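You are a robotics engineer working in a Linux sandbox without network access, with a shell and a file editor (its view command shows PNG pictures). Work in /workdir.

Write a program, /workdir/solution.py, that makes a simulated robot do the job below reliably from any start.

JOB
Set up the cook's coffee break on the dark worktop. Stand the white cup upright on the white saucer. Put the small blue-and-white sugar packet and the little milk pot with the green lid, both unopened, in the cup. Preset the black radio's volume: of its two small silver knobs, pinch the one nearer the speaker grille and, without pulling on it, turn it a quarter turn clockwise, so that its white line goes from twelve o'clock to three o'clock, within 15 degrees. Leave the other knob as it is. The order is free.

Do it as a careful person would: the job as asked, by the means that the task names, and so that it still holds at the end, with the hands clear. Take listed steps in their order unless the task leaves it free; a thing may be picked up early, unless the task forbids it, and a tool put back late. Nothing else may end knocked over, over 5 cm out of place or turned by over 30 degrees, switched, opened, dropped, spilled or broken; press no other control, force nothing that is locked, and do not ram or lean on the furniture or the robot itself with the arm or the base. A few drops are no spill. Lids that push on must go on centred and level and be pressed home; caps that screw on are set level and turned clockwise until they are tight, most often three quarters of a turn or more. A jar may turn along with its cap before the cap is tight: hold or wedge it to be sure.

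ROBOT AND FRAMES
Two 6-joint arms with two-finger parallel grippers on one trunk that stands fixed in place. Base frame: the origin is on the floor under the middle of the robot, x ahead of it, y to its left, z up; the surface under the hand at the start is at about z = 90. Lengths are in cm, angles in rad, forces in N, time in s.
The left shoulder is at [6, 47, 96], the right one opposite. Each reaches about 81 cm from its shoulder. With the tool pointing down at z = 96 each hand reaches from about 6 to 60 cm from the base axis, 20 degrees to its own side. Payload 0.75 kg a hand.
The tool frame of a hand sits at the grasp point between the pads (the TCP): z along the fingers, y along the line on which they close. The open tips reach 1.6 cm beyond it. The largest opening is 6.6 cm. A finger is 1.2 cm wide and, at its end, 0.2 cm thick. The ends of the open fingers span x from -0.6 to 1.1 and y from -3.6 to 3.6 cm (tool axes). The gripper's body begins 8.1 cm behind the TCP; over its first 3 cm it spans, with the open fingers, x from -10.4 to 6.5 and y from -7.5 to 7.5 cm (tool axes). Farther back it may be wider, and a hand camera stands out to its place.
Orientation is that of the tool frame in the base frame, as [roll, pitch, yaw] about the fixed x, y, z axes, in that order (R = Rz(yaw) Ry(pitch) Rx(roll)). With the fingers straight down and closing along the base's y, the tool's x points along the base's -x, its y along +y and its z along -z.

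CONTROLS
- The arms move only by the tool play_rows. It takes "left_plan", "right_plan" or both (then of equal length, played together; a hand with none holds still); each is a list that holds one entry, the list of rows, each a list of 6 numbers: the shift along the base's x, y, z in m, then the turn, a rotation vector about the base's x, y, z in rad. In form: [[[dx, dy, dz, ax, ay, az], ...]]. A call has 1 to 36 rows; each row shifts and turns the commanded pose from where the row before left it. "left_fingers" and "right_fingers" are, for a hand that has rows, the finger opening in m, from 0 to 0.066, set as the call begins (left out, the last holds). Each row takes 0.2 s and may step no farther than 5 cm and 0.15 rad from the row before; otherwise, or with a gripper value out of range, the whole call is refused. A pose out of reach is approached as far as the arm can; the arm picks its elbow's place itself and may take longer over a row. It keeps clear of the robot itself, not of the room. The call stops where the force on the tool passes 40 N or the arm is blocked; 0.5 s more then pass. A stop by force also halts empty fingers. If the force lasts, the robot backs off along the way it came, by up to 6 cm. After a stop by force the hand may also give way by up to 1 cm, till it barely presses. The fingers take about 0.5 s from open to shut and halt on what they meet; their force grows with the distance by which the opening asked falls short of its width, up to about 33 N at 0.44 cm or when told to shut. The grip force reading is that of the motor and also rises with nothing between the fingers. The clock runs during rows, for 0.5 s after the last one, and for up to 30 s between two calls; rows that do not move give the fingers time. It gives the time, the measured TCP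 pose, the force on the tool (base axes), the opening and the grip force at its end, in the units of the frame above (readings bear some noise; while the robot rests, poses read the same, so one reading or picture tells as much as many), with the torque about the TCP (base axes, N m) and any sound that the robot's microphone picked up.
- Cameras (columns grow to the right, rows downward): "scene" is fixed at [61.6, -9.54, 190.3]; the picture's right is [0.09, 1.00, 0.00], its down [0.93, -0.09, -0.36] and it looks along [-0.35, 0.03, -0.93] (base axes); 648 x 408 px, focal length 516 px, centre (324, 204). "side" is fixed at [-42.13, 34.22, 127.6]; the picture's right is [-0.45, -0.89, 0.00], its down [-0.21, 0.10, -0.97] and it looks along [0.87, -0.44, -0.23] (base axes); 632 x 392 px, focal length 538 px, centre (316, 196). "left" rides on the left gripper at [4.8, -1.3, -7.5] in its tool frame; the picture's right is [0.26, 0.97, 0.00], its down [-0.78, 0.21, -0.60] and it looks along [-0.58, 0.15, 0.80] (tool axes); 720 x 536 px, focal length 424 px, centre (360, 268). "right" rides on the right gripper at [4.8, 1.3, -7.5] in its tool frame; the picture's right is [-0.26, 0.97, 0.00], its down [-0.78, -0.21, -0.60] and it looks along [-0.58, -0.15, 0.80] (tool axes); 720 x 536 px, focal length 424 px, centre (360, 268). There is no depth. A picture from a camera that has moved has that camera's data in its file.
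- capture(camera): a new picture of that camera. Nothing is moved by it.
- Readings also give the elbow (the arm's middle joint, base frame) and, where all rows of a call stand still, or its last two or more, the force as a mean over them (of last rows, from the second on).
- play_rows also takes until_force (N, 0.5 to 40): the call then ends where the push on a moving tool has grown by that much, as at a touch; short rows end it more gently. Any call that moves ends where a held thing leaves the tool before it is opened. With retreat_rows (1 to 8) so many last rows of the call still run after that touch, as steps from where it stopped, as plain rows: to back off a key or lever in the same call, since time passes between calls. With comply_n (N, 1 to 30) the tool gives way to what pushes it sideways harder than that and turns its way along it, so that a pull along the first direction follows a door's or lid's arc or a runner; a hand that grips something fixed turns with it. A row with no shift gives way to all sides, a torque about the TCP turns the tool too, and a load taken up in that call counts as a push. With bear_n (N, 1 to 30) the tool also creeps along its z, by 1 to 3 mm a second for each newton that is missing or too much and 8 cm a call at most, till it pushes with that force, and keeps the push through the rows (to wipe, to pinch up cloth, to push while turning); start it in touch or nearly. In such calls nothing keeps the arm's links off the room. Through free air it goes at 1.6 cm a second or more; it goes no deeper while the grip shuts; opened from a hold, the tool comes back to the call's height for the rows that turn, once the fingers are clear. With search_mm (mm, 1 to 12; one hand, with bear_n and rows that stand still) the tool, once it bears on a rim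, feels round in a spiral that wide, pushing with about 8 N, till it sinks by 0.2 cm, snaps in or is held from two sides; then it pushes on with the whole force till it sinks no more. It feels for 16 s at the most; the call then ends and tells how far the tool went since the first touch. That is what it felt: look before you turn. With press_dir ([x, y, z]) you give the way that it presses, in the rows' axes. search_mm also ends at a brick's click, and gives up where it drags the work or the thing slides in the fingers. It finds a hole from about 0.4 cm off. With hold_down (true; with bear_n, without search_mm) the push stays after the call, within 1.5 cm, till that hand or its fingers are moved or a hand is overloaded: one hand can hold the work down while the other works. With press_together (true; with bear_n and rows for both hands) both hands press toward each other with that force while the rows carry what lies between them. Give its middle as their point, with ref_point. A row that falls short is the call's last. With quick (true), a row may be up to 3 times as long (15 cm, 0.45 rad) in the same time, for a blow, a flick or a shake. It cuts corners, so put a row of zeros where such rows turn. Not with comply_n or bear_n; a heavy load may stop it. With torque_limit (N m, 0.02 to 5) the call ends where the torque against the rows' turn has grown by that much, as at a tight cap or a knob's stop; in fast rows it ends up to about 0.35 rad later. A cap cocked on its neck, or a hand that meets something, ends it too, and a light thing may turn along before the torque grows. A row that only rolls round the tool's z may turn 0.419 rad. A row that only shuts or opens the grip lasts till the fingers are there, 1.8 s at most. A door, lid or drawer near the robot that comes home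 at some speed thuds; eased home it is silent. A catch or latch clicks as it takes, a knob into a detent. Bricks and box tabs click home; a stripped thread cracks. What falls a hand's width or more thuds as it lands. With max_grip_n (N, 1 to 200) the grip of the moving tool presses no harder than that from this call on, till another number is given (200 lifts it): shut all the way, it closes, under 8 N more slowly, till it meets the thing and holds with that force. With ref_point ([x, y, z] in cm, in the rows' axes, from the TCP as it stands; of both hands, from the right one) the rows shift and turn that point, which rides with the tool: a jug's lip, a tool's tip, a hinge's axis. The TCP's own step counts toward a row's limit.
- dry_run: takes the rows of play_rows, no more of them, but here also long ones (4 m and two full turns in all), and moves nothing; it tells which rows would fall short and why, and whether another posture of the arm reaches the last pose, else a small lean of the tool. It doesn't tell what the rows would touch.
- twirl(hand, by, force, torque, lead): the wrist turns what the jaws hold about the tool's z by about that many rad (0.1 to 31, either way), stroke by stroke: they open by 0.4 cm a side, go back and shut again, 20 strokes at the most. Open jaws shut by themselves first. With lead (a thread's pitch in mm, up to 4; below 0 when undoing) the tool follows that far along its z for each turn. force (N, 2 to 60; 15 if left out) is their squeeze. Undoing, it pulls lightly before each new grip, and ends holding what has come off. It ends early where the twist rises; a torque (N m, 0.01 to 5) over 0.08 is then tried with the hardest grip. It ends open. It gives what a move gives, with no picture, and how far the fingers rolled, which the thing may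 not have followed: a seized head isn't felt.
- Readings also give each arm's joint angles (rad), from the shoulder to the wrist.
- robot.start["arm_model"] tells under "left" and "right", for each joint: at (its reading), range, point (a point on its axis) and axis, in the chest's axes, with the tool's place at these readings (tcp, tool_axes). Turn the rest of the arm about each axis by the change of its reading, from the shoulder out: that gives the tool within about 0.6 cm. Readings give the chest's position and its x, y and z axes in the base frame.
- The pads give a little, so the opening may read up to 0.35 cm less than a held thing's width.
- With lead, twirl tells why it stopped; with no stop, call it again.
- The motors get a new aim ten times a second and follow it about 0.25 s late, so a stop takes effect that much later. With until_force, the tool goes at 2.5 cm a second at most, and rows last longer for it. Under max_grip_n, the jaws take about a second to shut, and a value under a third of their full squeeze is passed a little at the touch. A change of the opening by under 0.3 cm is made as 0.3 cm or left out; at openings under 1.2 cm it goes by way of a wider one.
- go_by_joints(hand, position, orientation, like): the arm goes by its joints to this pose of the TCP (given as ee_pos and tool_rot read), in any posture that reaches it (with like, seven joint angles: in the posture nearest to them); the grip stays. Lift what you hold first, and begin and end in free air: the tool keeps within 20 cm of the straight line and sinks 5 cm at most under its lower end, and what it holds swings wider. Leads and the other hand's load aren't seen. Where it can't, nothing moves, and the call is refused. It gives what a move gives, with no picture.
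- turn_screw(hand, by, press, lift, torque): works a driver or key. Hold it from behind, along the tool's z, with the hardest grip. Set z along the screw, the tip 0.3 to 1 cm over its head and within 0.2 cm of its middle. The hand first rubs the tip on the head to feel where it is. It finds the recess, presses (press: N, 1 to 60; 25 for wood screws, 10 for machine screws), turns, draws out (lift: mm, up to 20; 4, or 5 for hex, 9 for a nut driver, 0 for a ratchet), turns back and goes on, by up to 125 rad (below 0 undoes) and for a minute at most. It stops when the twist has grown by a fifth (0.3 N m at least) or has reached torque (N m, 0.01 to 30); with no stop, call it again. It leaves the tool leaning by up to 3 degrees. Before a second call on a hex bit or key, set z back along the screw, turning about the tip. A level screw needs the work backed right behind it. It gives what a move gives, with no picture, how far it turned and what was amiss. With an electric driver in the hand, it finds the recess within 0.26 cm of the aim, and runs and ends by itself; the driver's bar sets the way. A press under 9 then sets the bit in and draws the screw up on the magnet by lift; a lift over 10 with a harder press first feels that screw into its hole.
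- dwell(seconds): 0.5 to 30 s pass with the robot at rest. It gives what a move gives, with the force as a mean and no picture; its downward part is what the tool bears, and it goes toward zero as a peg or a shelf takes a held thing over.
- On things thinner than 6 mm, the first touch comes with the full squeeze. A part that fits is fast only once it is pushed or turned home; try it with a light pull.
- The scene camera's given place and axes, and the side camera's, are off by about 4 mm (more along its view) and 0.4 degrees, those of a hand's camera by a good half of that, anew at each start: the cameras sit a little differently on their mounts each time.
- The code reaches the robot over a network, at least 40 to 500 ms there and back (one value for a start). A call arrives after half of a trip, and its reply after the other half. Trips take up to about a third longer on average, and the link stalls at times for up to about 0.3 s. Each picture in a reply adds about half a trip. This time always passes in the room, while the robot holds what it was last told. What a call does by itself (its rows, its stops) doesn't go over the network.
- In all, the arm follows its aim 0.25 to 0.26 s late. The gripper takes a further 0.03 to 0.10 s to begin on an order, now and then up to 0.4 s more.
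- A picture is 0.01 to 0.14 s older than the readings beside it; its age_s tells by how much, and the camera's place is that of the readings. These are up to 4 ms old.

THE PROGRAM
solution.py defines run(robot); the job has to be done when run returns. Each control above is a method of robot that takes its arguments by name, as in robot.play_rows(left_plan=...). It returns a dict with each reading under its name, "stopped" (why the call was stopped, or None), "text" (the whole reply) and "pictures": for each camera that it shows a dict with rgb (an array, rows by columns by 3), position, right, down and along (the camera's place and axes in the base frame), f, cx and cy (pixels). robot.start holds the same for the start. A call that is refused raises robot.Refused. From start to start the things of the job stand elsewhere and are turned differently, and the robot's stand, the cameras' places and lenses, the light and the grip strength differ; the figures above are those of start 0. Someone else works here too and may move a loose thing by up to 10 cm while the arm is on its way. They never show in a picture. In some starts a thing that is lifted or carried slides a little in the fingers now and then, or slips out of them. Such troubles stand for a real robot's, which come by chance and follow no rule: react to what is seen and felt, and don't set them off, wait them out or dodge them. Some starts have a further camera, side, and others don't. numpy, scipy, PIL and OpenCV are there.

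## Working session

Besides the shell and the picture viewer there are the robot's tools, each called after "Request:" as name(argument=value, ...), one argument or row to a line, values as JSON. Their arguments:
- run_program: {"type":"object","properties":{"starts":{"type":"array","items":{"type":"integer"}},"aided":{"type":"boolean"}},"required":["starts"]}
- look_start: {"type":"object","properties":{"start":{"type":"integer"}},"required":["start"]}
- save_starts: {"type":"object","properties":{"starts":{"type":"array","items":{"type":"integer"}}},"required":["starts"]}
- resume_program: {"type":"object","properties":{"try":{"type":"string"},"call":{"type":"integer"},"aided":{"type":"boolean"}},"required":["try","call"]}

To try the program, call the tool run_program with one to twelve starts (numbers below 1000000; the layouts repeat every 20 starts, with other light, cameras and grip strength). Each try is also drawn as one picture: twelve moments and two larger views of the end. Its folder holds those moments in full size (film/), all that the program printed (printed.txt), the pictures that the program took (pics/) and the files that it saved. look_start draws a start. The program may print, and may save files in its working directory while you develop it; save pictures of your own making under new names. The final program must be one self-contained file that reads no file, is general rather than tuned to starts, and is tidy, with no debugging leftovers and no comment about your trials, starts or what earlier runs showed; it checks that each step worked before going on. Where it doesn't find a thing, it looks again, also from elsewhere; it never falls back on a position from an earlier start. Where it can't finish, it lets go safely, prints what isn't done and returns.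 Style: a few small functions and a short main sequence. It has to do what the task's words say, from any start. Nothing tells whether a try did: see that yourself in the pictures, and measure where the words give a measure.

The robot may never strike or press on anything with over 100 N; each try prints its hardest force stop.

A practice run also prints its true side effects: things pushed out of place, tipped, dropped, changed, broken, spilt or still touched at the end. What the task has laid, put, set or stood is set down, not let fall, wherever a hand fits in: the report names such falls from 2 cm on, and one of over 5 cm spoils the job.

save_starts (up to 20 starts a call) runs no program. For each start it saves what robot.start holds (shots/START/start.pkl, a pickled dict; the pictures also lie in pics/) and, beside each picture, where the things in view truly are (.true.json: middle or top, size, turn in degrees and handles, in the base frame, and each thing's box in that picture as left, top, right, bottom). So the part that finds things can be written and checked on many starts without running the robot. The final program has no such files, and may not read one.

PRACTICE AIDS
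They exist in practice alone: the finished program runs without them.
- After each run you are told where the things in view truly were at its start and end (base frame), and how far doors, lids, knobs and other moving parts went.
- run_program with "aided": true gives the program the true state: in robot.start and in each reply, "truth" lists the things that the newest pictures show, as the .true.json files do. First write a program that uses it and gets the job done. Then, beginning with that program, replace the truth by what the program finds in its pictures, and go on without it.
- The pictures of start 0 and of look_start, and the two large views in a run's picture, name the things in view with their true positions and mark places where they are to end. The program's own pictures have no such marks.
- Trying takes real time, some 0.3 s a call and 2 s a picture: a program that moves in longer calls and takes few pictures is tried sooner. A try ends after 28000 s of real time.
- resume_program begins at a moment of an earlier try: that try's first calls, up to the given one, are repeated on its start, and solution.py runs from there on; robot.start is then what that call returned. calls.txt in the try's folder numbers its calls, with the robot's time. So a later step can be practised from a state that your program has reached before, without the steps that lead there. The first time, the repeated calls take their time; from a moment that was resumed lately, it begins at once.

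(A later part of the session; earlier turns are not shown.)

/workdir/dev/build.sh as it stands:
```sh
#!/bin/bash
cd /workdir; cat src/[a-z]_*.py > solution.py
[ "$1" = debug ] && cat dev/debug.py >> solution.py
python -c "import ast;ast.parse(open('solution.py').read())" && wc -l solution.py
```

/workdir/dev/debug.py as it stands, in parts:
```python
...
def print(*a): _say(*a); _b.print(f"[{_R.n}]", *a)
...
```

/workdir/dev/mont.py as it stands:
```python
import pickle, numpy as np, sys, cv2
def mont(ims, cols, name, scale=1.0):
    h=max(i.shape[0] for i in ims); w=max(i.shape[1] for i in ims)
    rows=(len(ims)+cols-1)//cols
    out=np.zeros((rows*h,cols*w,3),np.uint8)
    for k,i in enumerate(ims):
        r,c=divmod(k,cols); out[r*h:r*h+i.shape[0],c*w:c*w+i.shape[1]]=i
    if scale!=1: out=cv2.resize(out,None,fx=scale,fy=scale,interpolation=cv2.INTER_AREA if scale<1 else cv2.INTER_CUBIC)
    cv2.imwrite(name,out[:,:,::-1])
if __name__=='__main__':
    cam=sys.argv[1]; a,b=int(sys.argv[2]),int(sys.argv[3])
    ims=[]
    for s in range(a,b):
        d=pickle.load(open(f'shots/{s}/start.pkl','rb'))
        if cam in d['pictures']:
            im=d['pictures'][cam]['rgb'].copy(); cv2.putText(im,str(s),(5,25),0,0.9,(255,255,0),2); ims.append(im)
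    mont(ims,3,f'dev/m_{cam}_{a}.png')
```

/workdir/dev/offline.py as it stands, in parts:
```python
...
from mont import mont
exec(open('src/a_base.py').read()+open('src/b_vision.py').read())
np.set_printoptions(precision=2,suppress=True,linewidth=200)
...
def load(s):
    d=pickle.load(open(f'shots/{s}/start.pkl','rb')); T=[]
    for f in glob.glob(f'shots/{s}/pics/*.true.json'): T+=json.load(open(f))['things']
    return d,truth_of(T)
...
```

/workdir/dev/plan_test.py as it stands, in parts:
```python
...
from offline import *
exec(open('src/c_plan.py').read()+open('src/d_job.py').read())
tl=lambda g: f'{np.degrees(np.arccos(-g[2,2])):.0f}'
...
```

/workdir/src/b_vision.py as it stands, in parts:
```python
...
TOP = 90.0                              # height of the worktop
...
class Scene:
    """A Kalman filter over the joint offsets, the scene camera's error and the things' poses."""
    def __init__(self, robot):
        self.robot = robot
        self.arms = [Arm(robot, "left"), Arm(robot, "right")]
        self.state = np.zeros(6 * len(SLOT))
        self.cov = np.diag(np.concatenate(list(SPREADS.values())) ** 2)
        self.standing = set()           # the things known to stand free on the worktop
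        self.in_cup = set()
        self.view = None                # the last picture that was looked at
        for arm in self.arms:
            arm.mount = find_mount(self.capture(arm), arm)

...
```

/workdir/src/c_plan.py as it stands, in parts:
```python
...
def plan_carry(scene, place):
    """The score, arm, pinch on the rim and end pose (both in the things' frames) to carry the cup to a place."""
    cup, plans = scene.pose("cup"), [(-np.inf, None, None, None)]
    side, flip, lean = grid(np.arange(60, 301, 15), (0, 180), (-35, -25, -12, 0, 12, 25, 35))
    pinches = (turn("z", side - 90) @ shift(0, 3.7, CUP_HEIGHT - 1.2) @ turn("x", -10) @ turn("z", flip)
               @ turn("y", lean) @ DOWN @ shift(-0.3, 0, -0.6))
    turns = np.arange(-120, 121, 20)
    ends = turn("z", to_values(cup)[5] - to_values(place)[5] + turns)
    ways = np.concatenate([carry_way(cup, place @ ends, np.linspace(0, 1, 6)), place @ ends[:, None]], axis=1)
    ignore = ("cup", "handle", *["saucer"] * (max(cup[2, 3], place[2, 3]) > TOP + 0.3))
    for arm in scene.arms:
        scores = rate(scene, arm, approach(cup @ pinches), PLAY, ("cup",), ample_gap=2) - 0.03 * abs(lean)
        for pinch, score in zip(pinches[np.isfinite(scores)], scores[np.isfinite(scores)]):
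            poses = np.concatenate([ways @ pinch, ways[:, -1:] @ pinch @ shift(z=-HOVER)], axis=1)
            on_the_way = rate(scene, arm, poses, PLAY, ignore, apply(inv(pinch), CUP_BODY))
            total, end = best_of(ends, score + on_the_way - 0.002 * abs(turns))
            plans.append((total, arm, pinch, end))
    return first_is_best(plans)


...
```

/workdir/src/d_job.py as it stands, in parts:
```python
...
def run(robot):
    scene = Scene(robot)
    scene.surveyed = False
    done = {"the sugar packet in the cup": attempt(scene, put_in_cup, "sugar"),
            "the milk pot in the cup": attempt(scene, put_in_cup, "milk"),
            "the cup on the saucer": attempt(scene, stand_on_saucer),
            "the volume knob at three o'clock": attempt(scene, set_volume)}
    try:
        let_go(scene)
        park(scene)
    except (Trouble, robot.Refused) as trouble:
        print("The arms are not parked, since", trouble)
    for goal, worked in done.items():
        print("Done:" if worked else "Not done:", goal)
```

```bash
cd /workdir; python - <<'E'
import re
p='src/c_plan.py'; s=open(p).read()
s=s.replace('''    ignore = ("cup", "handle", *["saucer"] * (max(cup[2, 3], place[2, 3]) > TOP + 0.3))
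''','''    ignore = ("cup", "handle", "saucer") if max(cup[2, 3], place[2, 3]) > TOP + 0.3 else ("cup", "handle")
''')
open(p,'w').write(s)
p='src/b_vision.py'; s=open(p).read()
s=s.replace('''        self.view = None                # the last picture that was looked at
''','''        self.surveyed = False           # whether all this has been checked since the last trouble
        self.view = None                # the last picture that was looked at
''')
open(p,'w').write(s)
p='src/d_job.py'; s=open(p).read()
s=s.replace('''    scene = Scene(robot)
    scene.surveyed = False
''','''    scene = Scene(robot)
''')
open(p,'w').write(s)
E
dev/build.sh debug; cat dev/plan_test.py; cat dev/debug.py; time python dev/plan_test.py 0 20
```

```text
1108 solution.py
import sys; sys.path.insert(0,'dev')
from offline import *
exec(open('src/c_plan.py').read()+open('src/d_job.py').read())
tl=lambda g: f'{np.degrees(np.arccos(-g[2,2])):.0f}'
for s in range(int(sys.argv[1]),int(sys.argv[2])):
    d,T=load(s); sc=Scene(Fake(d))
    for n,p in T.items(): sc.put(n,shift(*p[:3])@turn('z',p[3]))
    t=time.time(); out=[]
    for n in ITEMS:
        sco,a,g,dp=plan_transfer(sc,n)
        if sco<1.5:
            b,spot,c=plan_stopover(sc,lambda tr:plan_transfer(tr,n)[0])
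            out.append(f'[{sco:.1f} stop {b:.1f}'+(f' {spot[:2,3]} {c[1].name[0]}{c[0]:.1f}({tl(c[2])})]' if spot is not None else ']'))
            if b>sco+3: sc.put('cup',spot@c[3]); sco,a,g,dp=plan_transfer(sc,n)
        out.append(f'{n[0]}{a.name[0]}:{sco:.1f}({tl(g)},{tl(dp)},{dp[2,3]:.1f})'); sc.standing.remove(n)
    seat=sc.pose('saucer')@SEAT; c=plan_carry(sc,seat)
    if c[0]<-9:
        b,spot,c=plan_stopover(sc,lambda tr:plan_carry(tr,seat)[0]); out.append(f'[stop {b:.1f} {spot[:2,3]} {c[1].name[0]}{c[0]:.1f}({tl(c[2])})]'); sc.put('cup',spot@c[3]); c=plan_carry(sc,seat)
    out.append(f'c{c[1].name[0]}:{c[0]:.1f}({tl(c[2])})'); sc.put('cup',seat@c[3])
    k=plan_stroke(sc,90); out.append(f'k{k[1].name[0]}:{k[0]:.1f} {k[2]} {k[3]}')
    print(s,' '.join(out).replace('-inf','X'),f'{time.time()-t:.1f}s')


# ======== development only
import pickle as _pickle, traceback as _tb, time as _time, inspect as _inspect, builtins as _b
np.set_printoptions(precision=2, suppress=True, linewidth=200)
_detail = open("detail.txt", "w"); _R = None
def _say(*a): _b.print(f"[{_R.n} {_R.clock:.0f}s]", *a, file=_detail, flush=True)
def print(*a): _say(*a); _b.print(f"[{_R.n}]", *a)
class _Logged:
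    def __init__(s, robot):
        s._r, s.start, s.Refused, s.log, s.n, s.clock = robot, robot.start, robot.Refused, [], 0, 0
    def __getattr__(s, name):
        if name.startswith("__"): raise AttributeError(name)
        f = getattr(s._r, name)
        def call(**kw):
            r = f(**kw); s.n += 1
            stack = [x.function for x in _inspect.stack(0)[1:12] if not x.function.startswith("_w")]
            s.log.append((name, kw, r, stack)); s.clock = r.get("clock", s.clock)
            if r.get("stopped"): print(f"STOPPED {r['stopped']} in {stack[:5]}")
            extra = [l for l in r["text"].split("\n") if l and not l.startswith(("left", "right", "chest", "clock"))]
            if name == "play_rows" and extra: _say("TEXT", extra)
            return r
        return call
def _wrap(owner, name, show):
    f = getattr(owner, name) if owner else globals()[name]
    def _w(*a, **k):
        r = f(*a, **k); _say(name, _inspect.stack(0)[1].function + ":", show(r, *a, **k)); return r
    setattr(owner, name, _w) if owner else globals().__setitem__(name, _w)
_tilt = lambda p: round(float(np.degrees(np.arccos(-p[2, 2]))))
_wrap(Scene, "look", lambda r, s, arm=None, *a: (arm.name if arm else "scene") + " " + " ".join(f"{n[:3]}{s.state[SLOT[n]][[0,1,5]].round(1)}" if ok else f"{n}:GONE" for n, ok in r.items()))
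_wrap(Arm, "glide", lambda r, s, goal, *a, **k: f"{s.name} off {s.pose[:3,3] - goal[:3,3]} at {goal[:3,3].round(1)}")
_wrap(Arm, "grip", lambda r, s, o, *a, **k: f"{s.name} {o:.1f} -> {s.opening}")
_wrap(None, "line_angle", lambda r, *a: r)
_wrap(None, "shows_in_cup", lambda r, s, n: (n, r))
_wrap(None, "plan_stroke", lambda r, *a: (round(r[0], 1), r[1].name, r[2], r[3]))
_wrap(None, "take", lambda r, s, arm, name, g, *a: (arm.name, name, _tilt(g)))
_wrap(None, "plan_stopover", lambda r, *a: (r[0], None if r[1] is None else r[1][:2, 3]))
_run = run
def run(robot):
    global _R
    _R = _Logged(robot); t = _time.process_time()
    try:
        _run(_R)
    except Exception:
        print(_tb.format_exc())
    _pickle.dump((robot.start, _R.log), open("log.pkl", "wb"))
    _say(f"END cpu {_time.process_time() - t:.0f}")
0 sl:4.7(0,8,4.8) ml:4.2(15,0,6.0) cl:3.0(36) kl:3.1 32 [-17 -10  38] 0.4s
1 sr:3.3(8,24,5.8) ml:3.9(8,0,6.0) cr:3.6(27) kr:2.7 28 [-37 -30  18] 0.6s
2 sr:4.1(23,8,4.8) mr:4.5(0,0,6.0) cr:4.3(10) kr:3.0 32 [-37 -30  18] 1.2s
3 sl:4.4(0,8,4.8) ml:4.7(0,0,6.0) cl:3.8(16) kl:3.1 32 [-17 -10  38] 0.5s
4 sl:4.6(0,8,4.8) ml:2.8(30,0,6.0) cl:3.6(27) kl:3.1 32 [-17 -10  38] 0.6s
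5 [X stop 5.9 [38.6 21. ] l4.1(10)] sl:3.8(30,8,4.8) ml:4.8(8,0,6.0) [stop 6.3 [38.6  0. ] l4.3(10)] cr:4.2(10) kr:3.1 32 [-37 -30  18] 44.7s
6 sl:3.3(8,8,4.8) ml:4.5(8,0,6.0) cl:3.7(16) kl:3.1 32 [-17 -10  38] 0.5s
7 sr:4.0(0,16,5.2) ml:1.6(15,0,6.0) cr:4.1(10) kr:1.9 32 [-47 -40  -8] 0.6s
8 sr:3.7(0,16,5.2) mr:4.5(0,16,6.2) cr:4.2(10) kr:3.0 32 [-37 -30  18] 0.5s
9 [X stop 5.5 [38. -3.] r3.4(27)] sr:3.8(23,8,5.0) mr:4.5(0,8,6.2) cr:4.3(10) kr:3.1 32 [-37 -30  18] 7.0s
10 sl:4.7(0,8,4.8) ml:4.1(8,0,6.0) cl:3.9(16) kl:3.1 32 [-17 -10  38] 0.6s
11 sr:3.3(30,16,5.2) mr:1.9(23,16,6.2) cr:4.2(10) kr:3.1 32 [-37 -30  18] 0.7s
12 sr:3.3(0,24,5.8) mr:3.5(8,24,6.4) cr:3.6(27) kr:1.9 32 [-47 -40  -8] 0.5s
13 sl:4.7(0,8,4.8) ml:5.0(0,0,6.0) cl:3.1(36) kl:3.1 32 [-17 -10  38] 0.4s
14 sl:4.6(0,8,4.8) ml:2.2(15,0,6.0) cr:3.0(36) kr:2.5 28 [-7  0 32] 0.4s
15 sr:3.5(0,24,5.8) mr:3.5(8,24,6.4) cr:3.7(16) kr:3.1 32 [-37 -30  18] 0.4s
16 sr:4.1(0,16,5.2) mr:4.3(0,16,6.2) cr:4.2(10) kr:3.0 32 [-37 -30  18] 0.7s
17 sr:4.2(0,16,5.2) mr:3.9(8,16,6.2) cr:4.2(10) kr:3.1 32 [-37 -30  18] 0.8s
18 sr:4.5(0,8,5.0) mr:4.6(0,8,6.2) cr:4.3(10) kr:2.9 28 [-32 -25  23] 0.6s
19 sr:3.0(0,24,5.8) [X stop 6.0 [32.5 12. ] l4.3(10)] ml:3.9(38,0,6.0) cr:3.4(27) kr:3.1 32 [-37 -30  18] 32.6s
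real	1m37.462s
user	1m36.029s
sys	0m1.087s
```

Request:
run_program(
  starts=[0,1,5],
  aided=true,
)

```text
start 0: the program ran to its end; ended at 250 s after 103 calls; force stops 0; side effects: none; picture: runs/011_start0/film.png
truly, at the start (base frame, cm): coffee cup middle [44.5, 24.3, 93.3], turned -11.0 degrees; saucer by the waffle iron middle [43.2, -10.3, 90.9], turned 46.0 degrees; sugar cube pack middle [30.6, 20.2, 90.6], turned -15.0 degrees; milk portion middle [47.5, 13.2, 90.8], turned 127.0 degrees; radio volume knob middle [54.1, 9.8, 95.6], turned to 0.0 degrees (shut 0.0, open 270.0); radio middle [59.2, 15.0, 99.6], turned -90.0 degrees; radio tuning knob middle [54.1, 5.1, 95.6], turned to 0.0 degrees (shut 0.0, open 270.0); kettle switch middle [57.9, -26.0, 93.8], turned to 0.0 degrees (shut 0.0, open 14.0); kettle lid middle [68.9, -27.3, 111.5], turned to -0.0 degrees (shut 0.0, open 82.0); far cupboard left drawer middle [46.0, 34.5, 76.4], slid to 0.0 (shut 0.0, open 39.0)
truly, at the end (base frame, cm): coffee cup middle [44.5, -11.2, 94.1], turned -35.0 degrees; saucer by the waffle iron middle [43.2, -10.3, 90.9], turned 46.0 degrees; sugar cube pack middle [43.3, -10.0, 92.0], turned -75.0 degrees; milk portion middle [43.5, -10.6, 93.4], turned -148.0 degrees; radio volume knob middle [54.1, 9.8, 95.6], turned to 89.8 degrees (shut 0.0, open 270.0); kettle switch middle [57.9, -26.0, 93.8], turned to 0.0 degrees (shut 0.0, open 14.0); far cupboard left drawer middle [46.0, 34.5, 76.4], slid to 0.0 (shut 0.0, open 39.0)
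truly, parts that move: radio volume knob turns from 0 (shut) to 270 (open) degrees: 0 at the start, 0 to 89.8 on the way, 89.8 at the end; radio tuning knob turns from 0 (shut) to 270 (open) degrees: 0 at the start, 0 to 0 on the way, 0 at the end; kettle switch turns from 0 (shut) to 14 (open) degrees: 0 at the start, 0 to 0 on the way, 0 at the end; kettle lid turns from 0 (shut) to 82 (open) degrees: -0 at the start, -0 to -0 on the way, -0 at the end; far cupboard left drawer slides from 0 (shut) to 390 (open) mm: 0 at the start, 0 to 0 on the way, 0 at the end; far cupboard right drawer slides from 0 (shut) to 390 (open) mm: 0 at the start, 0 to 0 on the way, 0 at the end
[103] Done: the sugar packet in the cup
[103] Done: the milk pot in the cup
[103] Done: the cup on the saucer
[103] Done: the volume knob at three o'clock

start 1: the program ran to its end; ended at 344 s after 142 calls; force stops 0; side effects: none; picture: runs/011_start1/film.png
truly, at the start (base frame, cm): coffee cup middle [32.8, 8.2, 93.3], turned -26.0 degrees; saucer by the waffle iron middle [42.2, -19.5, 90.9], turned 173.0 degrees; sugar cube pack middle [39.1, -4.7, 90.6], turned -137.0 degrees; milk portion middle [46.3, 7.5, 90.8], turned 24.0 degrees; radio volume knob middle [54.1, -5.2, 95.6], turned to 0.0 degrees (shut 0.0, open 270.0); radio tuning knob middle [54.1, -9.9, 95.6], turned to 0.0 degrees (shut 0.0, open 270.0); radio middle [59.2, 0.0, 99.6], turned -90.0 degrees; radio cord middle [61.3, -17.4, 91.3]; far cupboard left drawer middle [46.0, 19.5, 76.4], slid to 0.0 (shut 0.0, open 39.0)
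truly, at the end (base frame, cm): coffee cup middle [43.1, -20.8, 94.1], turned -54.0 degrees; saucer by the waffle iron middle [42.2, -19.5, 90.9], turned 173.0 degrees; sugar cube pack middle [42.5, -19.4, 92.0], turned -149.0 degrees; milk portion middle [42.1, -19.8, 93.4], turned 161.0 degrees; radio volume knob middle [54.1, -5.2, 95.6], turned to 90.6 degrees (shut 0.0, open 270.0); kettle switch middle [57.9, -41.0, 93.8], turned to 0.0 degrees (shut 0.0, open 14.0); far cupboard right drawer middle [46.0, -39.1, 76.4], slid to 0.0 (shut 0.0, open 39.0); kettle lid middle [68.9, -42.3, 111.5], turned to -0.0 degrees (shut 0.0, open 82.0)
truly, parts that move: radio volume knob turns from 0 (shut) to 270 (open) degrees: 0 at the start, 0 to 90.6 on the way, 90.6 at the end; radio tuning knob turns from 0 (shut) to 270 (open) degrees: 0 at the start, 0 to 0 on the way, 0 at the end; far cupboard left drawer slides from 0 (shut) to 390 (open) mm: 0 at the start, 0 to 0 on the way, 0 at the end; far cupboard right drawer slides from 0 (shut) to 390 (open) mm: 0 at the start, 0 to 0 on the way, 0 at the end; kettle lid turns from 0 (shut) to 82 (open) degrees: -0 at the start, -0 to -0 on the way, -0 at the end; kettle switch turns from 0 (shut) to 14 (open) degrees: 0 at the start, 0 to 0 on the way, 0 at the end
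[23] Looking again, since the sugar is not where it was
[142] Done: the sugar packet in the cup
[142] Done: the milk pot in the cup
[142] Done: the cup on the saucer
[142] Done: the volume knob at three o'clock

start 5: the program ran to its end; ended at 406 s after 159 calls; force stops 0; side effects: none; picture: runs/011_start5/film.png
truly, at the start (base frame, cm): coffee cup middle [45.4, 3.5, 93.3], turned -158.0 degrees; saucer by the waffle iron middle [43.2, -26.6, 90.9], turned -147.0 degrees; sugar cube pack middle [44.0, -6.6, 90.6], turned -66.0 degrees; milk portion middle [32.6, -0.3, 90.8], turned -81.0 degrees; radio volume knob middle [54.1, -10.2, 95.6], turned to 0.0 degrees (shut 0.0, open 270.0); radio tuning knob middle [54.1, -14.9, 95.6], turned to 0.0 degrees (shut 0.0, open 270.0); radio middle [59.2, -5.0, 99.6], turned -90.0 degrees; radio cord middle [61.3, -22.4, 91.3]; kettle switch middle [57.9, -46.0, 93.8], turned to 0.0 degrees (shut 0.0, open 14.0)
truly, at the end (base frame, cm): coffee cup middle [42.2, -27.3, 94.1], turned -157.0 degrees; saucer by the waffle iron middle [43.2, -26.6, 90.9], turned -147.0 degrees; sugar cube pack middle [42.7, -25.8, 93.1], turned -44.0 degrees; milk portion middle [44.1, -27.2, 92.8], turned -86.0 degrees; radio volume knob middle [54.1, -10.2, 95.6], turned to 90.7 degrees (shut 0.0, open 270.0); kettle switch middle [57.9, -46.0, 93.8], turned to 0.0 degrees (shut 0.0, open 14.0); far cupboard right drawer middle [46.0, -44.1, 76.4], slid to 0.0 (shut 0.0, open 39.0); kettle lid middle [68.9, -47.3, 111.5], turned to -0.0 degrees (shut 0.0, open 82.0); kettle middle [67.2, -49.6, 101.4], turned -125.0 degrees
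truly, parts that move: radio volume knob turns from 0 (shut) to 270 (open) degrees: 0 at the start, 0 to 90.7 on the way, 90.7 at the end; radio tuning knob turns from 0 (shut) to 270 (open) degrees: 0 at the start, 0 to 0 on the way, 0 at the end; kettle switch turns from 0 (shut) to 14 (open) degrees: 0 at the start, 0 to 0 on the way, 0 at the end; far cupboard right drawer slides from 0 (shut) to 390 (open) mm: 0 at the start, 0 to 0 on the way, 0 at the end; kettle lid turns from 0 (shut) to 82 (open) degrees: -0 at the start, -0 to -0 on the way, -0 at the end; far cupboard left drawer slides from 0 (shut) to 390 (open) mm: 0 at the start, 0 to 0 on the way, 0 at the end
[97] Looking again, since the knob's line does not show
[159] Done: the sugar packet in the cup
[159] Done: the milk pot in the cup
[159] Done: the cup on the saucer
[159] Done: the volume knob at three o'clock
```

```bash
cd /workdir; cp solution.py dev/solution_v1_debug.py; cut -c1-190 runs/011_start1/detail.txt
```

```text
[5 12s] look survey: scene sau[ 42.3 -19.4   3.7] cup[ 31.6   9.2 332.6] mil[46.6  7.7  6.1] sug[39.2 -4.4 41.7]
[7 26s] look look_at: left sau[ 42.  -19.6   1.5] cup[ 31.3   8.9 332.3] mil[46.2  7.5  8. ] sug[38.9 -4.7 42.3] rad[54.8 -0.1 -0.8]
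[9 30s] look look_at: left sau[ 41.8 -19.5   1.4] cup[ 31.    9.  333.1] sug[38.7 -4.6 42.6]
[11 34s] look look_at: left sau[ 41.7 -19.5   1.3] cup[ 31.    9.  333.1] mil[45.9  7.6  7.9] sug[38.6 -4.6 42.6] rad[54.4 -0.  -0.6]
[14 48s] look look_at: right cup[ 31.1   9.1 333.3] mil[46.1  7.7  7.9] sug[38.8 -4.5 42.8] rad[54.6  0.2 -0.3]
[16 52s] look look_at: right sau[ 42.9 -19.1   2. ] cup[ 31.8   9.2 333.7] mil[46.8  8.   8.5] sug[39.6 -4.3 43.4] rad[55.5  0.6  0.7]
[18 56s] look look_at: right cup[ 31.8   9.2 333.9] mil[46.8  8.   9. ] sug[39.7 -4.3 43.5] rad[55.5  0.6  0.8]
[20 60s] look watch: right mil[46.8  8.   8.6] sug[39.6 -4.3 43.6] rad[55.5  0.6  0.9]
[21 62s] grip take: right 4.8 -> 4.8
[22 64s] glide take: right off [0.12 0.15 0.18] at [39.4 -4.5 95.5]
[23 64s] look watch: right mil[46.8  8.   8.2] sug[45.1 -1.4 42.7] rad[55.5  0.6  0.9]
[23 64s] Looking again, since the sugar is not where it was
[24 67s] grip release: right 5.8 -> 5.8
[25 70s] glide release: right off [-0.   -0.03 -0.43] at [ 38.9  -5.1 102.5]
[26 72s] grip release: right 6.6 -> 6.6
[28 77s] look survey: scene sau[ 42.9 -19.2   2.3] cup[ 31.8   9.2 333.8] mil[46.8  8.   8.4] sug[45.1 -1.3 42.6]
[30 85s] look look_at: left sau[ 42.9 -19.1   2.1] cup[ 31.8   9.2 333.5] mil[46.8  8.   8.3] sug[45.  -1.3 42.4] rad[55.5  0.6  0.7]
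[32 89s] look look_at: left sau[ 42.9 -19.1   2.2] cup[ 31.7   9.3 333.2] sug[45.  -1.3 42.3] rad[55.4  0.7  0.6]
[34 92s] look look_at: left sau[ 42.9 -19.1   2.1] cup[ 31.7   9.3 333.4] mil[46.7  8.1  8.4] sug[45.  -1.3 42.4] rad[55.4  0.7  0.7]
[37 106s] look look_at: right cup[ 31.7   9.3 333.3] mil[46.7  8.1  8.5] sug[45.  -1.3 42.5] rad[55.4  0.7  0.8]
[39 110s] look look_at: right sau[ 42.9 -19.1   2.3] cup[ 31.7   9.2 333.2] mil[46.7  8.1  8.5] sug[45.  -1.3 42.5] rad[55.4  0.7  0.8]
[41 114s] look look_at: right cup[ 31.7   9.2 333.2] mil[46.7  8.   8.8] sug[45.  -1.3 42.5] rad[55.4  0.7  0.8]
[43 118s] look watch: right mil[46.7  8.1  9. ] sug[45.  -1.3 42.7] rad[55.4  0.7  0.9]
[44 120s] grip take: right 4.8 -> 4.8
[45 122s] glide take: right off [ 0.06 -0.    0.17] at [43.9 -2.3 95.3]
[46 122s] look watch: right sug[45.  -1.3 42.9] rad[55.4  0.7  0.9]
[47 126s] glide settle: right off [-0.02 -0.09 -0.2 ] at [44.9 -1.4 92. ]
[48 129s] grip take: right 0.0 -> 2.15
[48 129s] take transfer: ('right', 'sugar', 23)
[49 132s] glide drop_in_cup: right off [-0.19  0.03 -0.59] at [43.  -3.3 98.4]
[51 134s] look watch: right cup[ 31.7   9.3 333.3] mil[46.7  8.1  9.1]
[52 137s] glide drop_in_cup: right off [ 0.15 -0.33 -0.21] at [31.2  8.2 99.9]
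[53 137s] look watch: right mil[46.7  8.1  9.3]
[54 140s] glide drop_in_cup: right off [0.07 0.06 0.39] at [32.   9.8 95.8]
[55 142s] grip release: right 2.8 -> 2.75
[56 145s] glide release: right off [-0.06  0.05 -0.1 ] at [ 30.7   7.3 102.5]
[57 146s] grip release: right 6.6 -> 6.55
[58 146s] look transfer: right cup[ 31.7   9.3 334.1] mil[46.7  8.1  9.1]
[58 146s] shows_in_cup put_in_cup: ('sugar', np.True_)
[62 163s] look watch: left cup[ 31.8   9.3 334. ] mil[46.9  8.   8.9]
[63 165s] grip take: left 6.0 -> 6.0
[64 168s] glide take: left off [ 0.03 -0.11  0.19] at [46.   8.3 95.7]
[65 168s] look watch: left cup:GONE mil[46.8  8.   8.9]
[66 170s] glide settle: left off [0.23 0.02 0.13] at [46.5  8.2 92.2]
[67 172s] glide settle: left off [-0.   -0.07 -0.19] at [46.5  8.2 92.2]
[68 175s] grip take: left 0.0 -> 3.42
[68 175s] take transfer: ('left', 'milk', 8)
[69 178s] glide drop_in_cup: left off [-0.16  0.04 -0.62] at [45.6  8.4 99. ]
[71 185s] look watch: left sau[ 43.1 -19.2   2.3] cup[ 31.9   9.3 334.1]
[72 188s] glide drop_in_cup: left off [ 0.13 -0.07  0.23] at [ 31.9   9.2 100.5]
[73 188s] look watch: left sau[ 43.1 -19.2   2.2] cup[ 31.9   9.3 338. ]
[74 192s] glide drop_in_cup: left off [-0.11 -0.03  0.02] at [31.9  9.2 96. ]
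[75 193s] grip release: left 4.0 -> 3.96
[76 196s] glide release: left off [-0.16  0.17 -0.29] at [ 31.8   9.2 102.9]
[77 197s] grip release: left 6.6 -> 6.6
[78 197s] look transfer: left sau[ 43.1 -19.2   2.1] cup[ 31.7   9.2 693.4]
[78 197s] shows_in_cup put_in_cup: ('milk', np.True_)
[81 210s] look watch: right cup[ 31.8   9.2 693.2]
[82 212s] grip take: right 3.0 -> 2.95
[83 215s] glide take: right off [ 0.16 -0.01  0.23] at [27.2  8.7 99.2]
[84 215s] look watch: right cup[ 31.8   9.2 693. ]
[85 218s] glide settle: right off [ 0.02 -0.11  0.03] at [28.  10.  96.1]
[86 219s] grip take: right 0.0 -> 0.32
[86 219s] take move_cup: ('right', 'cup', 27)
[87 222s] glide carry: right off [ 0.01 -0.08 -0.82] at [28.3 10.  99.3]
[89 229s] look watch: right 
[90 232s] glide set_down: right off [ 0.09 -0.1   0.07] at [ 40.  -17.2  97.8]
[91 235s] glide set_down: right off [0.19 0.2  0.54] at [ 40.  -17.2  96.4]
[92 236s] grip release: right 1.7 -> 1.72
[93 239s] glide release: right off [-0.07  0.03  0.04] at [ 37.4 -19.  102.7]
[94 241s] grip release: right 6.6 -> 6.6
[95 241s] look move_cup: right cup[ 43.  -19.2 305.9] rad[55.6  0.6  0.8]
[97 245s] look look_at: right sau[ 43.1 -19.1   2.3] cup[ 43.  -19.2 309.7] rad[55.6  0.6  0.8]
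[99 250s] look look_at: right rad[55.6  0.6  0.8]
[99 250s] line_angle read_knob: -1
[99 250s] line_angle read_knob: -1
[99 250s] plan_stroke stroke_knob: (np.float64(2.7), 'right', np.int64(32), array([-27, -20,  12]))
[101 253s] look watch: right rad[55.6  0.6  0.8]
[102 255s] grip stroke_knob: right 3.8 -> 3.8
[103 257s] glide stroke_knob: right off [ 0.02 -0.03  0.02] at [51.9 -4.3 96.3]
[104 259s] glide stroke_knob: right off [-0.01  0.06 -0.02] at [53.9 -4.2 96.3]
[105 261s] glide stroke_knob: right off [ 0.07  0.   -0.35] at [53.9 -4.3 96.4]
[106 263s] glide stroke_knob: right off [-0.01  0.05 -0.12] at [53.9 -4.3 96.4]
[107 265s] grip stroke_knob: right 0.0 -> 2.74
[109 270s] grip stroke_knob: right 3.8 -> 3.8
[110 273s] glide stroke_knob: right off [0.06 0.09 0.37] at [49.9 -4.9 96.6]
[111 275s] grip stroke_knob: right 6.6 -> 6.6
[113 279s] look look_at: right rad[55.6  0.6  0.7]
[113 279s] line_angle read_knob: 27
[113 279s] line_angle read_knob: 27
[113 279s] plan_stroke stroke_knob: (np.float64(2.7), 'right', np.int64(32), array([-27, -20,  12]))
[115 283s] look watch: right rad[55.6  0.6  0.7]
[116 285s] grip stroke_knob: right 3.8 -> 3.8
[117 287s] glide stroke_knob: right off [ 0.08 -0.11 -0.02] at [51.9 -4.3 96.3]
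[118 289s] glide stroke_knob: right off [-0.01  0.1   0.04] at [53.9 -4.3 96.3]
[119 291s] glide stroke_knob: right off [ 0.07 -0.05 -0.35] at [53.9 -4.3 96.4]
[120 293s] glide stroke_knob: right off [ 0.05  0.05 -0.16] at [53.9 -4.4 96.4]
[121 295s] grip stroke_knob: right 0.0 -> 2.76
[123 301s] grip stroke_knob: right 3.8 -> 3.76
[124 303s] glide stroke_knob: right off [-0.06  0.07  0.37] at [49.9 -4.9 96.4]
[125 305s] grip stroke_knob: right 6.6 -> 6.56
[127 309s] look look_at: right rad[55.6  0.6  0.8]
[127 309s] line_angle read_knob: 59
[127 309s] line_angle read_knob: 59
[127 309s] plan_stroke stroke_knob: (np.float64(2.6), 'right', np.int64(32), array([-27, -20,  11]))
[129 313s] look watch: right rad[55.6  0.6  0.8]
[130 315s] grip stroke_knob: right 3.8 -> 3.76
[131 317s] glide stroke_knob: right off [-0.05 -0.05 -0.06] at [51.9 -4.3 96.3]
[132 319s] glide stroke_knob: right off [-0.08  0.07  0.04] at [53.9 -4.3 96.3]
[133 321s] glide stroke_knob: right off [ 0.14 -0.08 -0.33] at [53.9 -4.3 96.4]
[134 323s] glide stroke_knob: right off [ 0.01  0.01 -0.21] at [53.9 -4.4 96.4]
[135 325s] grip stroke_knob: right 0.0 -> 2.72
[137 330s] TEXT ['heard: click']
[137 330s] grip stroke_knob: right 3.8 -> 3.82
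[138 333s] glide stroke_knob: right off [0.08 0.09 0.28] at [50.  -4.7 96.6]
[139 334s] grip stroke_knob: right 6.6 -> 6.6
[141 339s] look look_at: right rad[55.6  0.6  0.8]
[141 339s] line_angle read_knob: 93
[141 339s] line_angle read_knob: 93
[142 344s] Done: the sugar packet in the cup
[142 344s] Done: the milk pot in the cup
[142 344s] Done: the cup on the saucer
[142 344s] Done: the volume knob at three o'clock
[142 344s] END cpu 16
```

View /workdir/runs/011_start5/film.png

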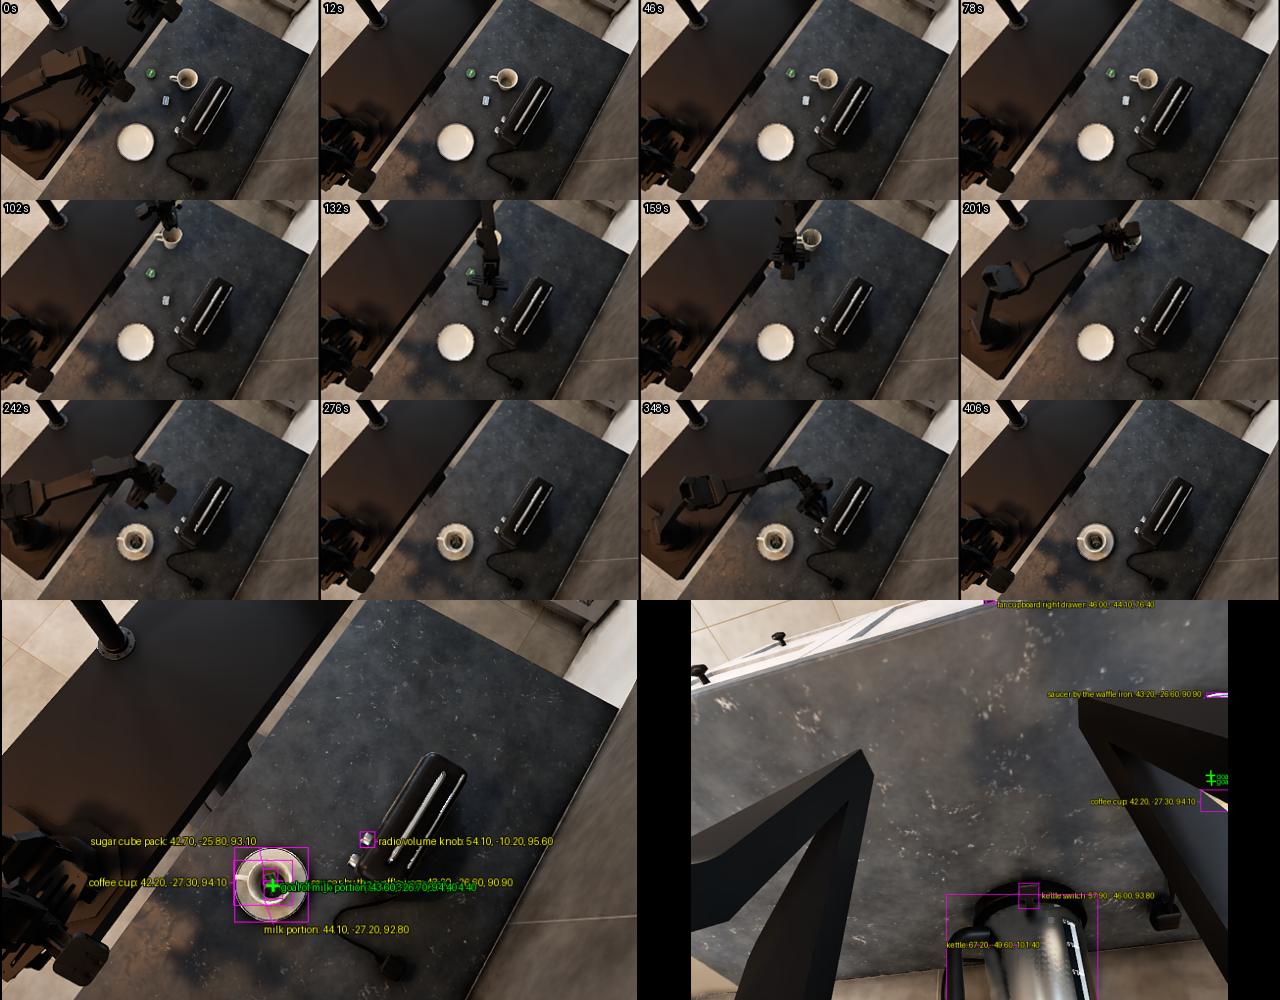

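```bash
cd /workdir; cut -c1-170 runs/011_start5/detail.txt | grep -v "grip \|glide " | sed -n 1,200p; cat dev/pics.py
```

```text
[5 12s] look survey: scene sau[ 42.4 -26.6   5.5] cup[ 46.2   4.3 198.7] mil[31.9 -0.1  3.5] sug[ 43.3  -6.4 113.6]
[7 26s] look look_at: left saucer:GONE mil[32.4 -0.1  1.6] sug[ 43.8  -6.3 113.6]
[9 29s] look look_at: left sau[ 43.  -26.7   4.1] mil[32.6 -0.3  0.7] sug[ 44.   -6.7 113.1]
[11 33s] look look_at: left sau[ 43.1 -26.7   4.6] cup[ 47.    4.  199.1] mil[32.8 -0.3  0.6] sug[ 44.1  -6.7 113. ] rad[60.5 -7.  33.8]
[15 52s] look look_at: right cup[ 47.1   4.  201.3] mil[32.8 -0.3  1. ] sug[ 44.2  -6.6 113.2] rad[55.1 -5.1 -0.7]
[17 56s] look look_at: right sau[ 43.4 -26.6   5.2] cup[ 47.3   4.1 200.8] mil[33.  -0.2  1. ] sug[ 44.3  -6.6 113.3] rad[55.2 -5.  -0.4]
[19 60s] look look_at: right cup[ 47.3   4.1 200.4] mil[33.  -0.2  0.9] sug[ 44.4  -6.6 113.4] rad[55.3 -5.  -0.3]
[19 60s] plan_stopover transfer: (np.float64(5.802013849015202), array([33.03, 15.  ]))
[22 85s] look watch: left sau[ 43.5 -26.6   5.1] cup[ 47.3   4.1 199.4] mil[33.  -0.2  1.2] sug[ 44.3  -6.6 113.6] rad[55.2 -5.  -0.4]
[25 89s] look watch: left cup[ 47.3   4.1 199.6]
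[27 94s] take move_cup: ('left', 'cup', 10)
[30 102s] look watch: left 
[36 115s] look move_cup: left cup[  32.9   15.4 -151.5] mil[33.  -0.2  1.2]
[38 120s] look watch: left sau[ 43.5 -26.7   4.8] sug[ 44.4  -6.6 113.7]
[41 125s] look watch: left sau[ 43.5 -26.7   5.1] sug[ 44.4  -6.6 113.6]
[43 132s] take transfer: ('left', 'sugar', 30)
[46 138s] look watch: left cup[  32.9   15.4 -151.4]
[48 141s] look watch: left cup[  32.9   15.4 -151.2]
[53 151s] look transfer: left cup[  32.9   15.6 -151.1]
[53 151s] shows_in_cup put_in_cup: ('sugar', np.True_)
[55 154s] look watch: left sau[ 43.6 -26.7   5.1] mil[33.  -0.3  1.3]
[58 159s] look watch: left sau[ 43.5 -26.7   4.9] mil[33.  -0.3  1.4]
[60 165s] take transfer: ('left', 'milk', 8)
[63 171s] look watch: left cup[ 32.9  15.5 205.1] rad[55.3 -5.1 -0.4]
[65 174s] look watch: left cup[ 32.9  15.5 205.3]
[70 184s] look transfer: left sau[ 43.6 -26.7   4.9] cup[ 32.9  15.5 205.7] rad[55.3 -5.1 -0.5]
[70 184s] shows_in_cup put_in_cup: ('milk', np.True_)
[73 196s] look watch: right cup[ 32.9  15.5 205.8]
[76 201s] look watch: right cup[ 32.9  15.5 205.8]
[79 207s] take move_cup: ('right', 'cup', 36)
[83 220s] look watch: right 
[89 232s] look move_cup: right cup[  44.   -26.9 -154.3] rad[ 59.1 -13.8  -2.2]
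[91 237s] look look_at: right sau[ 43.6 -26.7   5.1] cup[  43.9  -26.8 -154.5] radio:GONE
[93 242s] look look_at: right sau[ 43.5 -26.7   5.2] radio:GONE
[95 245s] look look_at: right radio:GONE
[97 249s] look look_at: right sau[ 43.5 -26.7   5.3] radio:GONE
[97 249s] Looking again, since the knob's line does not show
[99 255s] look survey: scene sau[ 43.5 -26.8   5.5] radio:GONE
[101 262s] look look_at: left sau[ 43.5 -26.8   5.7] cup[  43.9  -26.8 -154.5]
[103 264s] look look_at: left sau[ 43.5 -26.8   5.7] cup[  43.9  -26.8 -154.8]
[105 268s] look look_at: left sau[ 43.5 -26.8   6. ] cup[  43.9  -26.8 -154.8]
[108 280s] look look_at: right sau[ 43.5 -26.8   6.4] cup[  43.9  -26.8 -154.6] radio:GONE
[110 285s] look look_at: right sau[ 43.5 -26.7   6.3] cup[  44.   -26.8 -154.3] radio:GONE
[112 291s] look look_at: right sau[ 43.6 -26.7   6.5] cup[  44.   -26.8 -154.2] radio:GONE
[114 296s] look look_at: right radio:GONE
[116 301s] look look_at: right sau[ 43.6 -26.7   6.4] cup[  44.   -26.8 -154.2] radio:GONE
[118 305s] look look_at: right radio:GONE
[121 317s] look look_at: left radio:GONE
[123 321s] look look_at: left 
[126 329s] look look_at: right sau[ 43.6 -26.7   6.5] cup[  44.   -26.8 -154.2] radio:GONE
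[128 332s] look look_at: right sau[ 43.6 -26.7   6.6] rad[55.4 -5.  -0.2]
[130 336s] look look_at: right sau[ 43.6 -26.7   6.6] rad[55.4 -5.  -0.2]
[130 336s] line_angle read_knob: 1
[130 336s] line_angle read_knob: 1
[130 336s] plan_stroke stroke_knob: (np.float64(3.1), 'right', np.int64(32), array([-37, -30,  18]))
[132 339s] look watch: right rad[55.4 -5.  -0.2]
[144 368s] look look_at: right sau[ 43.6 -26.7   6.6] rad[55.4 -5.   0. ]
[144 368s] line_angle read_knob: 51
[144 368s] line_angle read_knob: 51
[144 368s] plan_stroke stroke_knob: (np.float64(2.9), 'right', np.int64(32), array([-37, -30,   9]))
[146 372s] look watch: right rad[55.4 -5.   0. ]
[154 390s] TEXT ['heard: click']
[158 400s] look look_at: right sau[ 43.6 -26.7   6.7] rad[55.4 -5.  -0.1]
[158 400s] line_angle read_knob: 94
[158 400s] line_angle read_knob: 94
[159 405s] Done: the sugar packet in the cup
[159 405s] Done: the milk pot in the cup
[159 405s] Done: the cup on the saucer
[159 405s] Done: the volume knob at three o'clock
[159 405s] END cpu 29
import sys,pickle,glob; sys.path.insert(0,'dev')
from mont import *
run=sorted(glob.glob(f'runs/{sys.argv[1]}*'))[0]; start,log=pickle.load(open(run+'/log.pkl','rb'))
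a,b=int(sys.argv[2]),int(sys.argv[3]); scale=float(sys.argv[4]) if len(sys.argv)>4 else .5
ims=[]
for i,(n,kw,r,st) in enumerate(log,1):
    if n=='capture' and a<=i<=b:
        im=r['pictures'][kw['camera']]['rgb'].copy(); cv2.putText(im,f'{i} '+'/'.join(s for s in st[:4] if s not in('capture','look','_look2','run')),(5,25),0,0.8,(255,255,0),2); ims.append(im)
mont(ims,min(len(ims),int(2.01/scale)),'dev/a.png',scale)
```

```bash
cd /workdir; python dev/pics.py 011_start5 7 19 0.55; cp dev/a.png dev/b.png; python dev/pics.py 011_start5 83 97 0.55
```

```text
(no output)
```

View /workdir/dev/b.png

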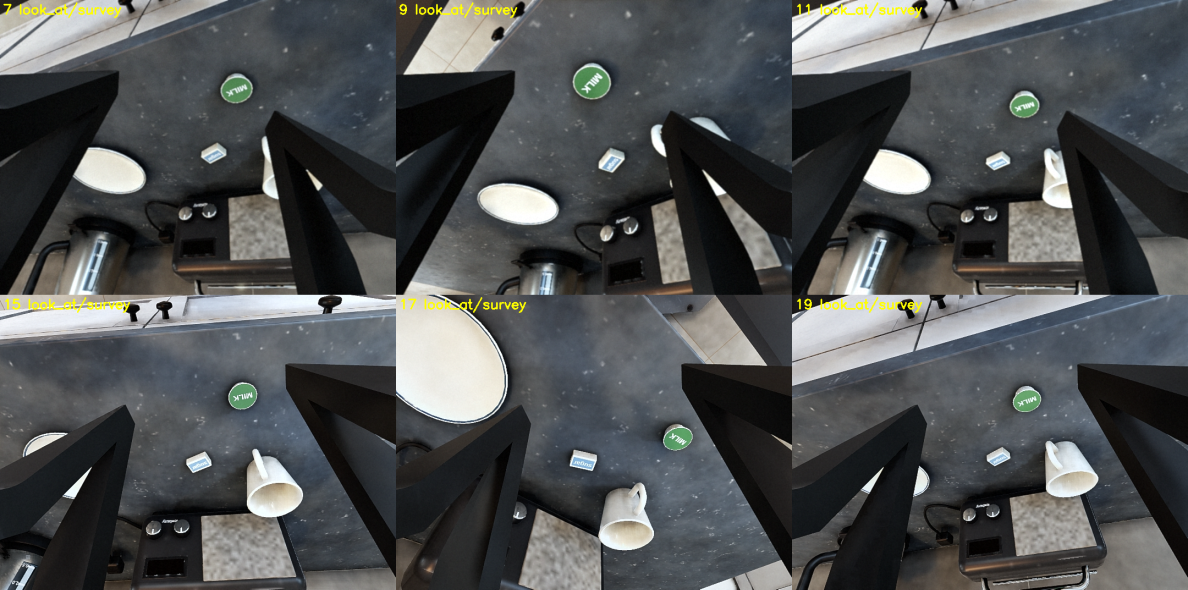

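View /workdir/dev/a.png

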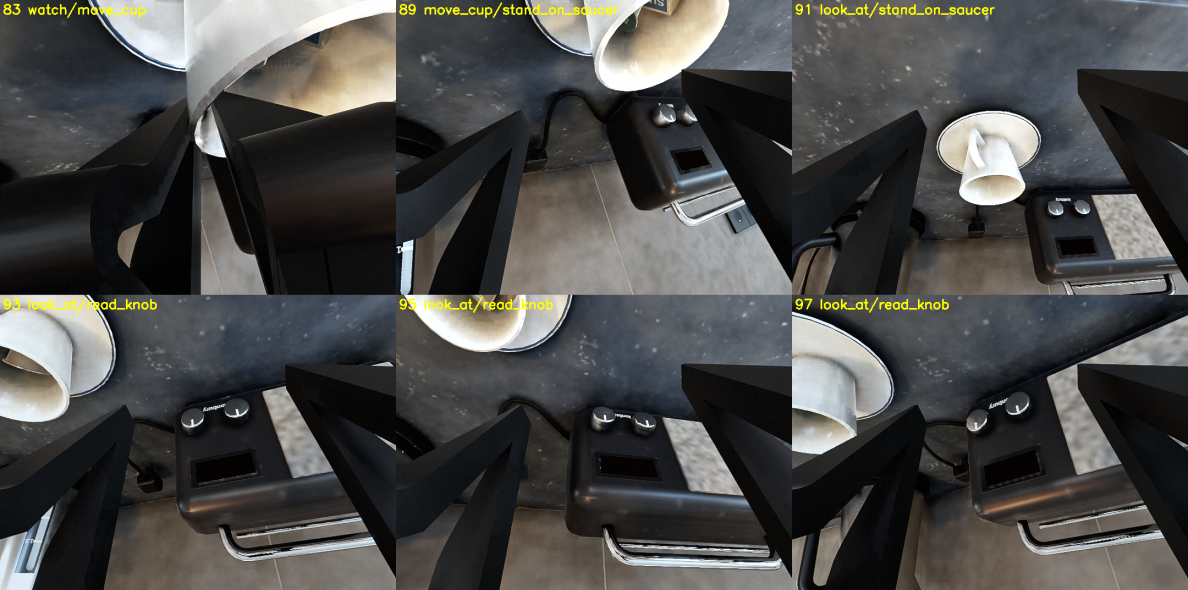

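```bash
cd /workdir; python - <<'E'
import pickle,numpy as np
start,log=pickle.load(open('runs/011_start1/log.pkl','rb'))
for i,(n,kw,r,st) in enumerate(log,1):
    if 17<=i<=24:
        t={x['name']:x.get('middle') for x in r.get('truth',[])} if isinstance(r.get('truth'),list) else r.get('truth')
        print(i,n,r.get('clock'),r.get('right_ee_pos'),{k:v for k,v in (t or {}).items() if 'sugar' in k})
print(log[22][2]['truth'][0])
E
python dev/pics.py 011_start1 20 23 0.6; du -sh runs; df -h . | tail -1
```

```text
17 play_rows 56.1 [18.07, -2.28, 108.4] {'sugar cube pack': None}
18 capture None None {'sugar cube pack': None}
19 play_rows 60.0 [38.96, -6.04, 98.96] {'sugar cube pack': None}
20 capture None None {'sugar cube pack': None}
21 play_rows 61.8 [38.99, -6.0, 98.71] {'sugar cube pack': None}
22 play_rows 64.5 [39.48, -5.64, 95.56] {'sugar cube pack': None}
23 capture None None {'sugar cube pack': None}
24 play_rows 66.6 [39.49, -5.69, 95.46] {'sugar cube pack': None}
{'name': 'coffee cup', 'centre': [32.8, 8.2, 93.3], 'size': [11.1, 8.0, 6.7], 'yaw': -26.0, 'tilt': 0, 'foot_top_z': [90.0, 96.7]}
615M	runs
/dev/vda        252G  2.1G   80G   3% /
```

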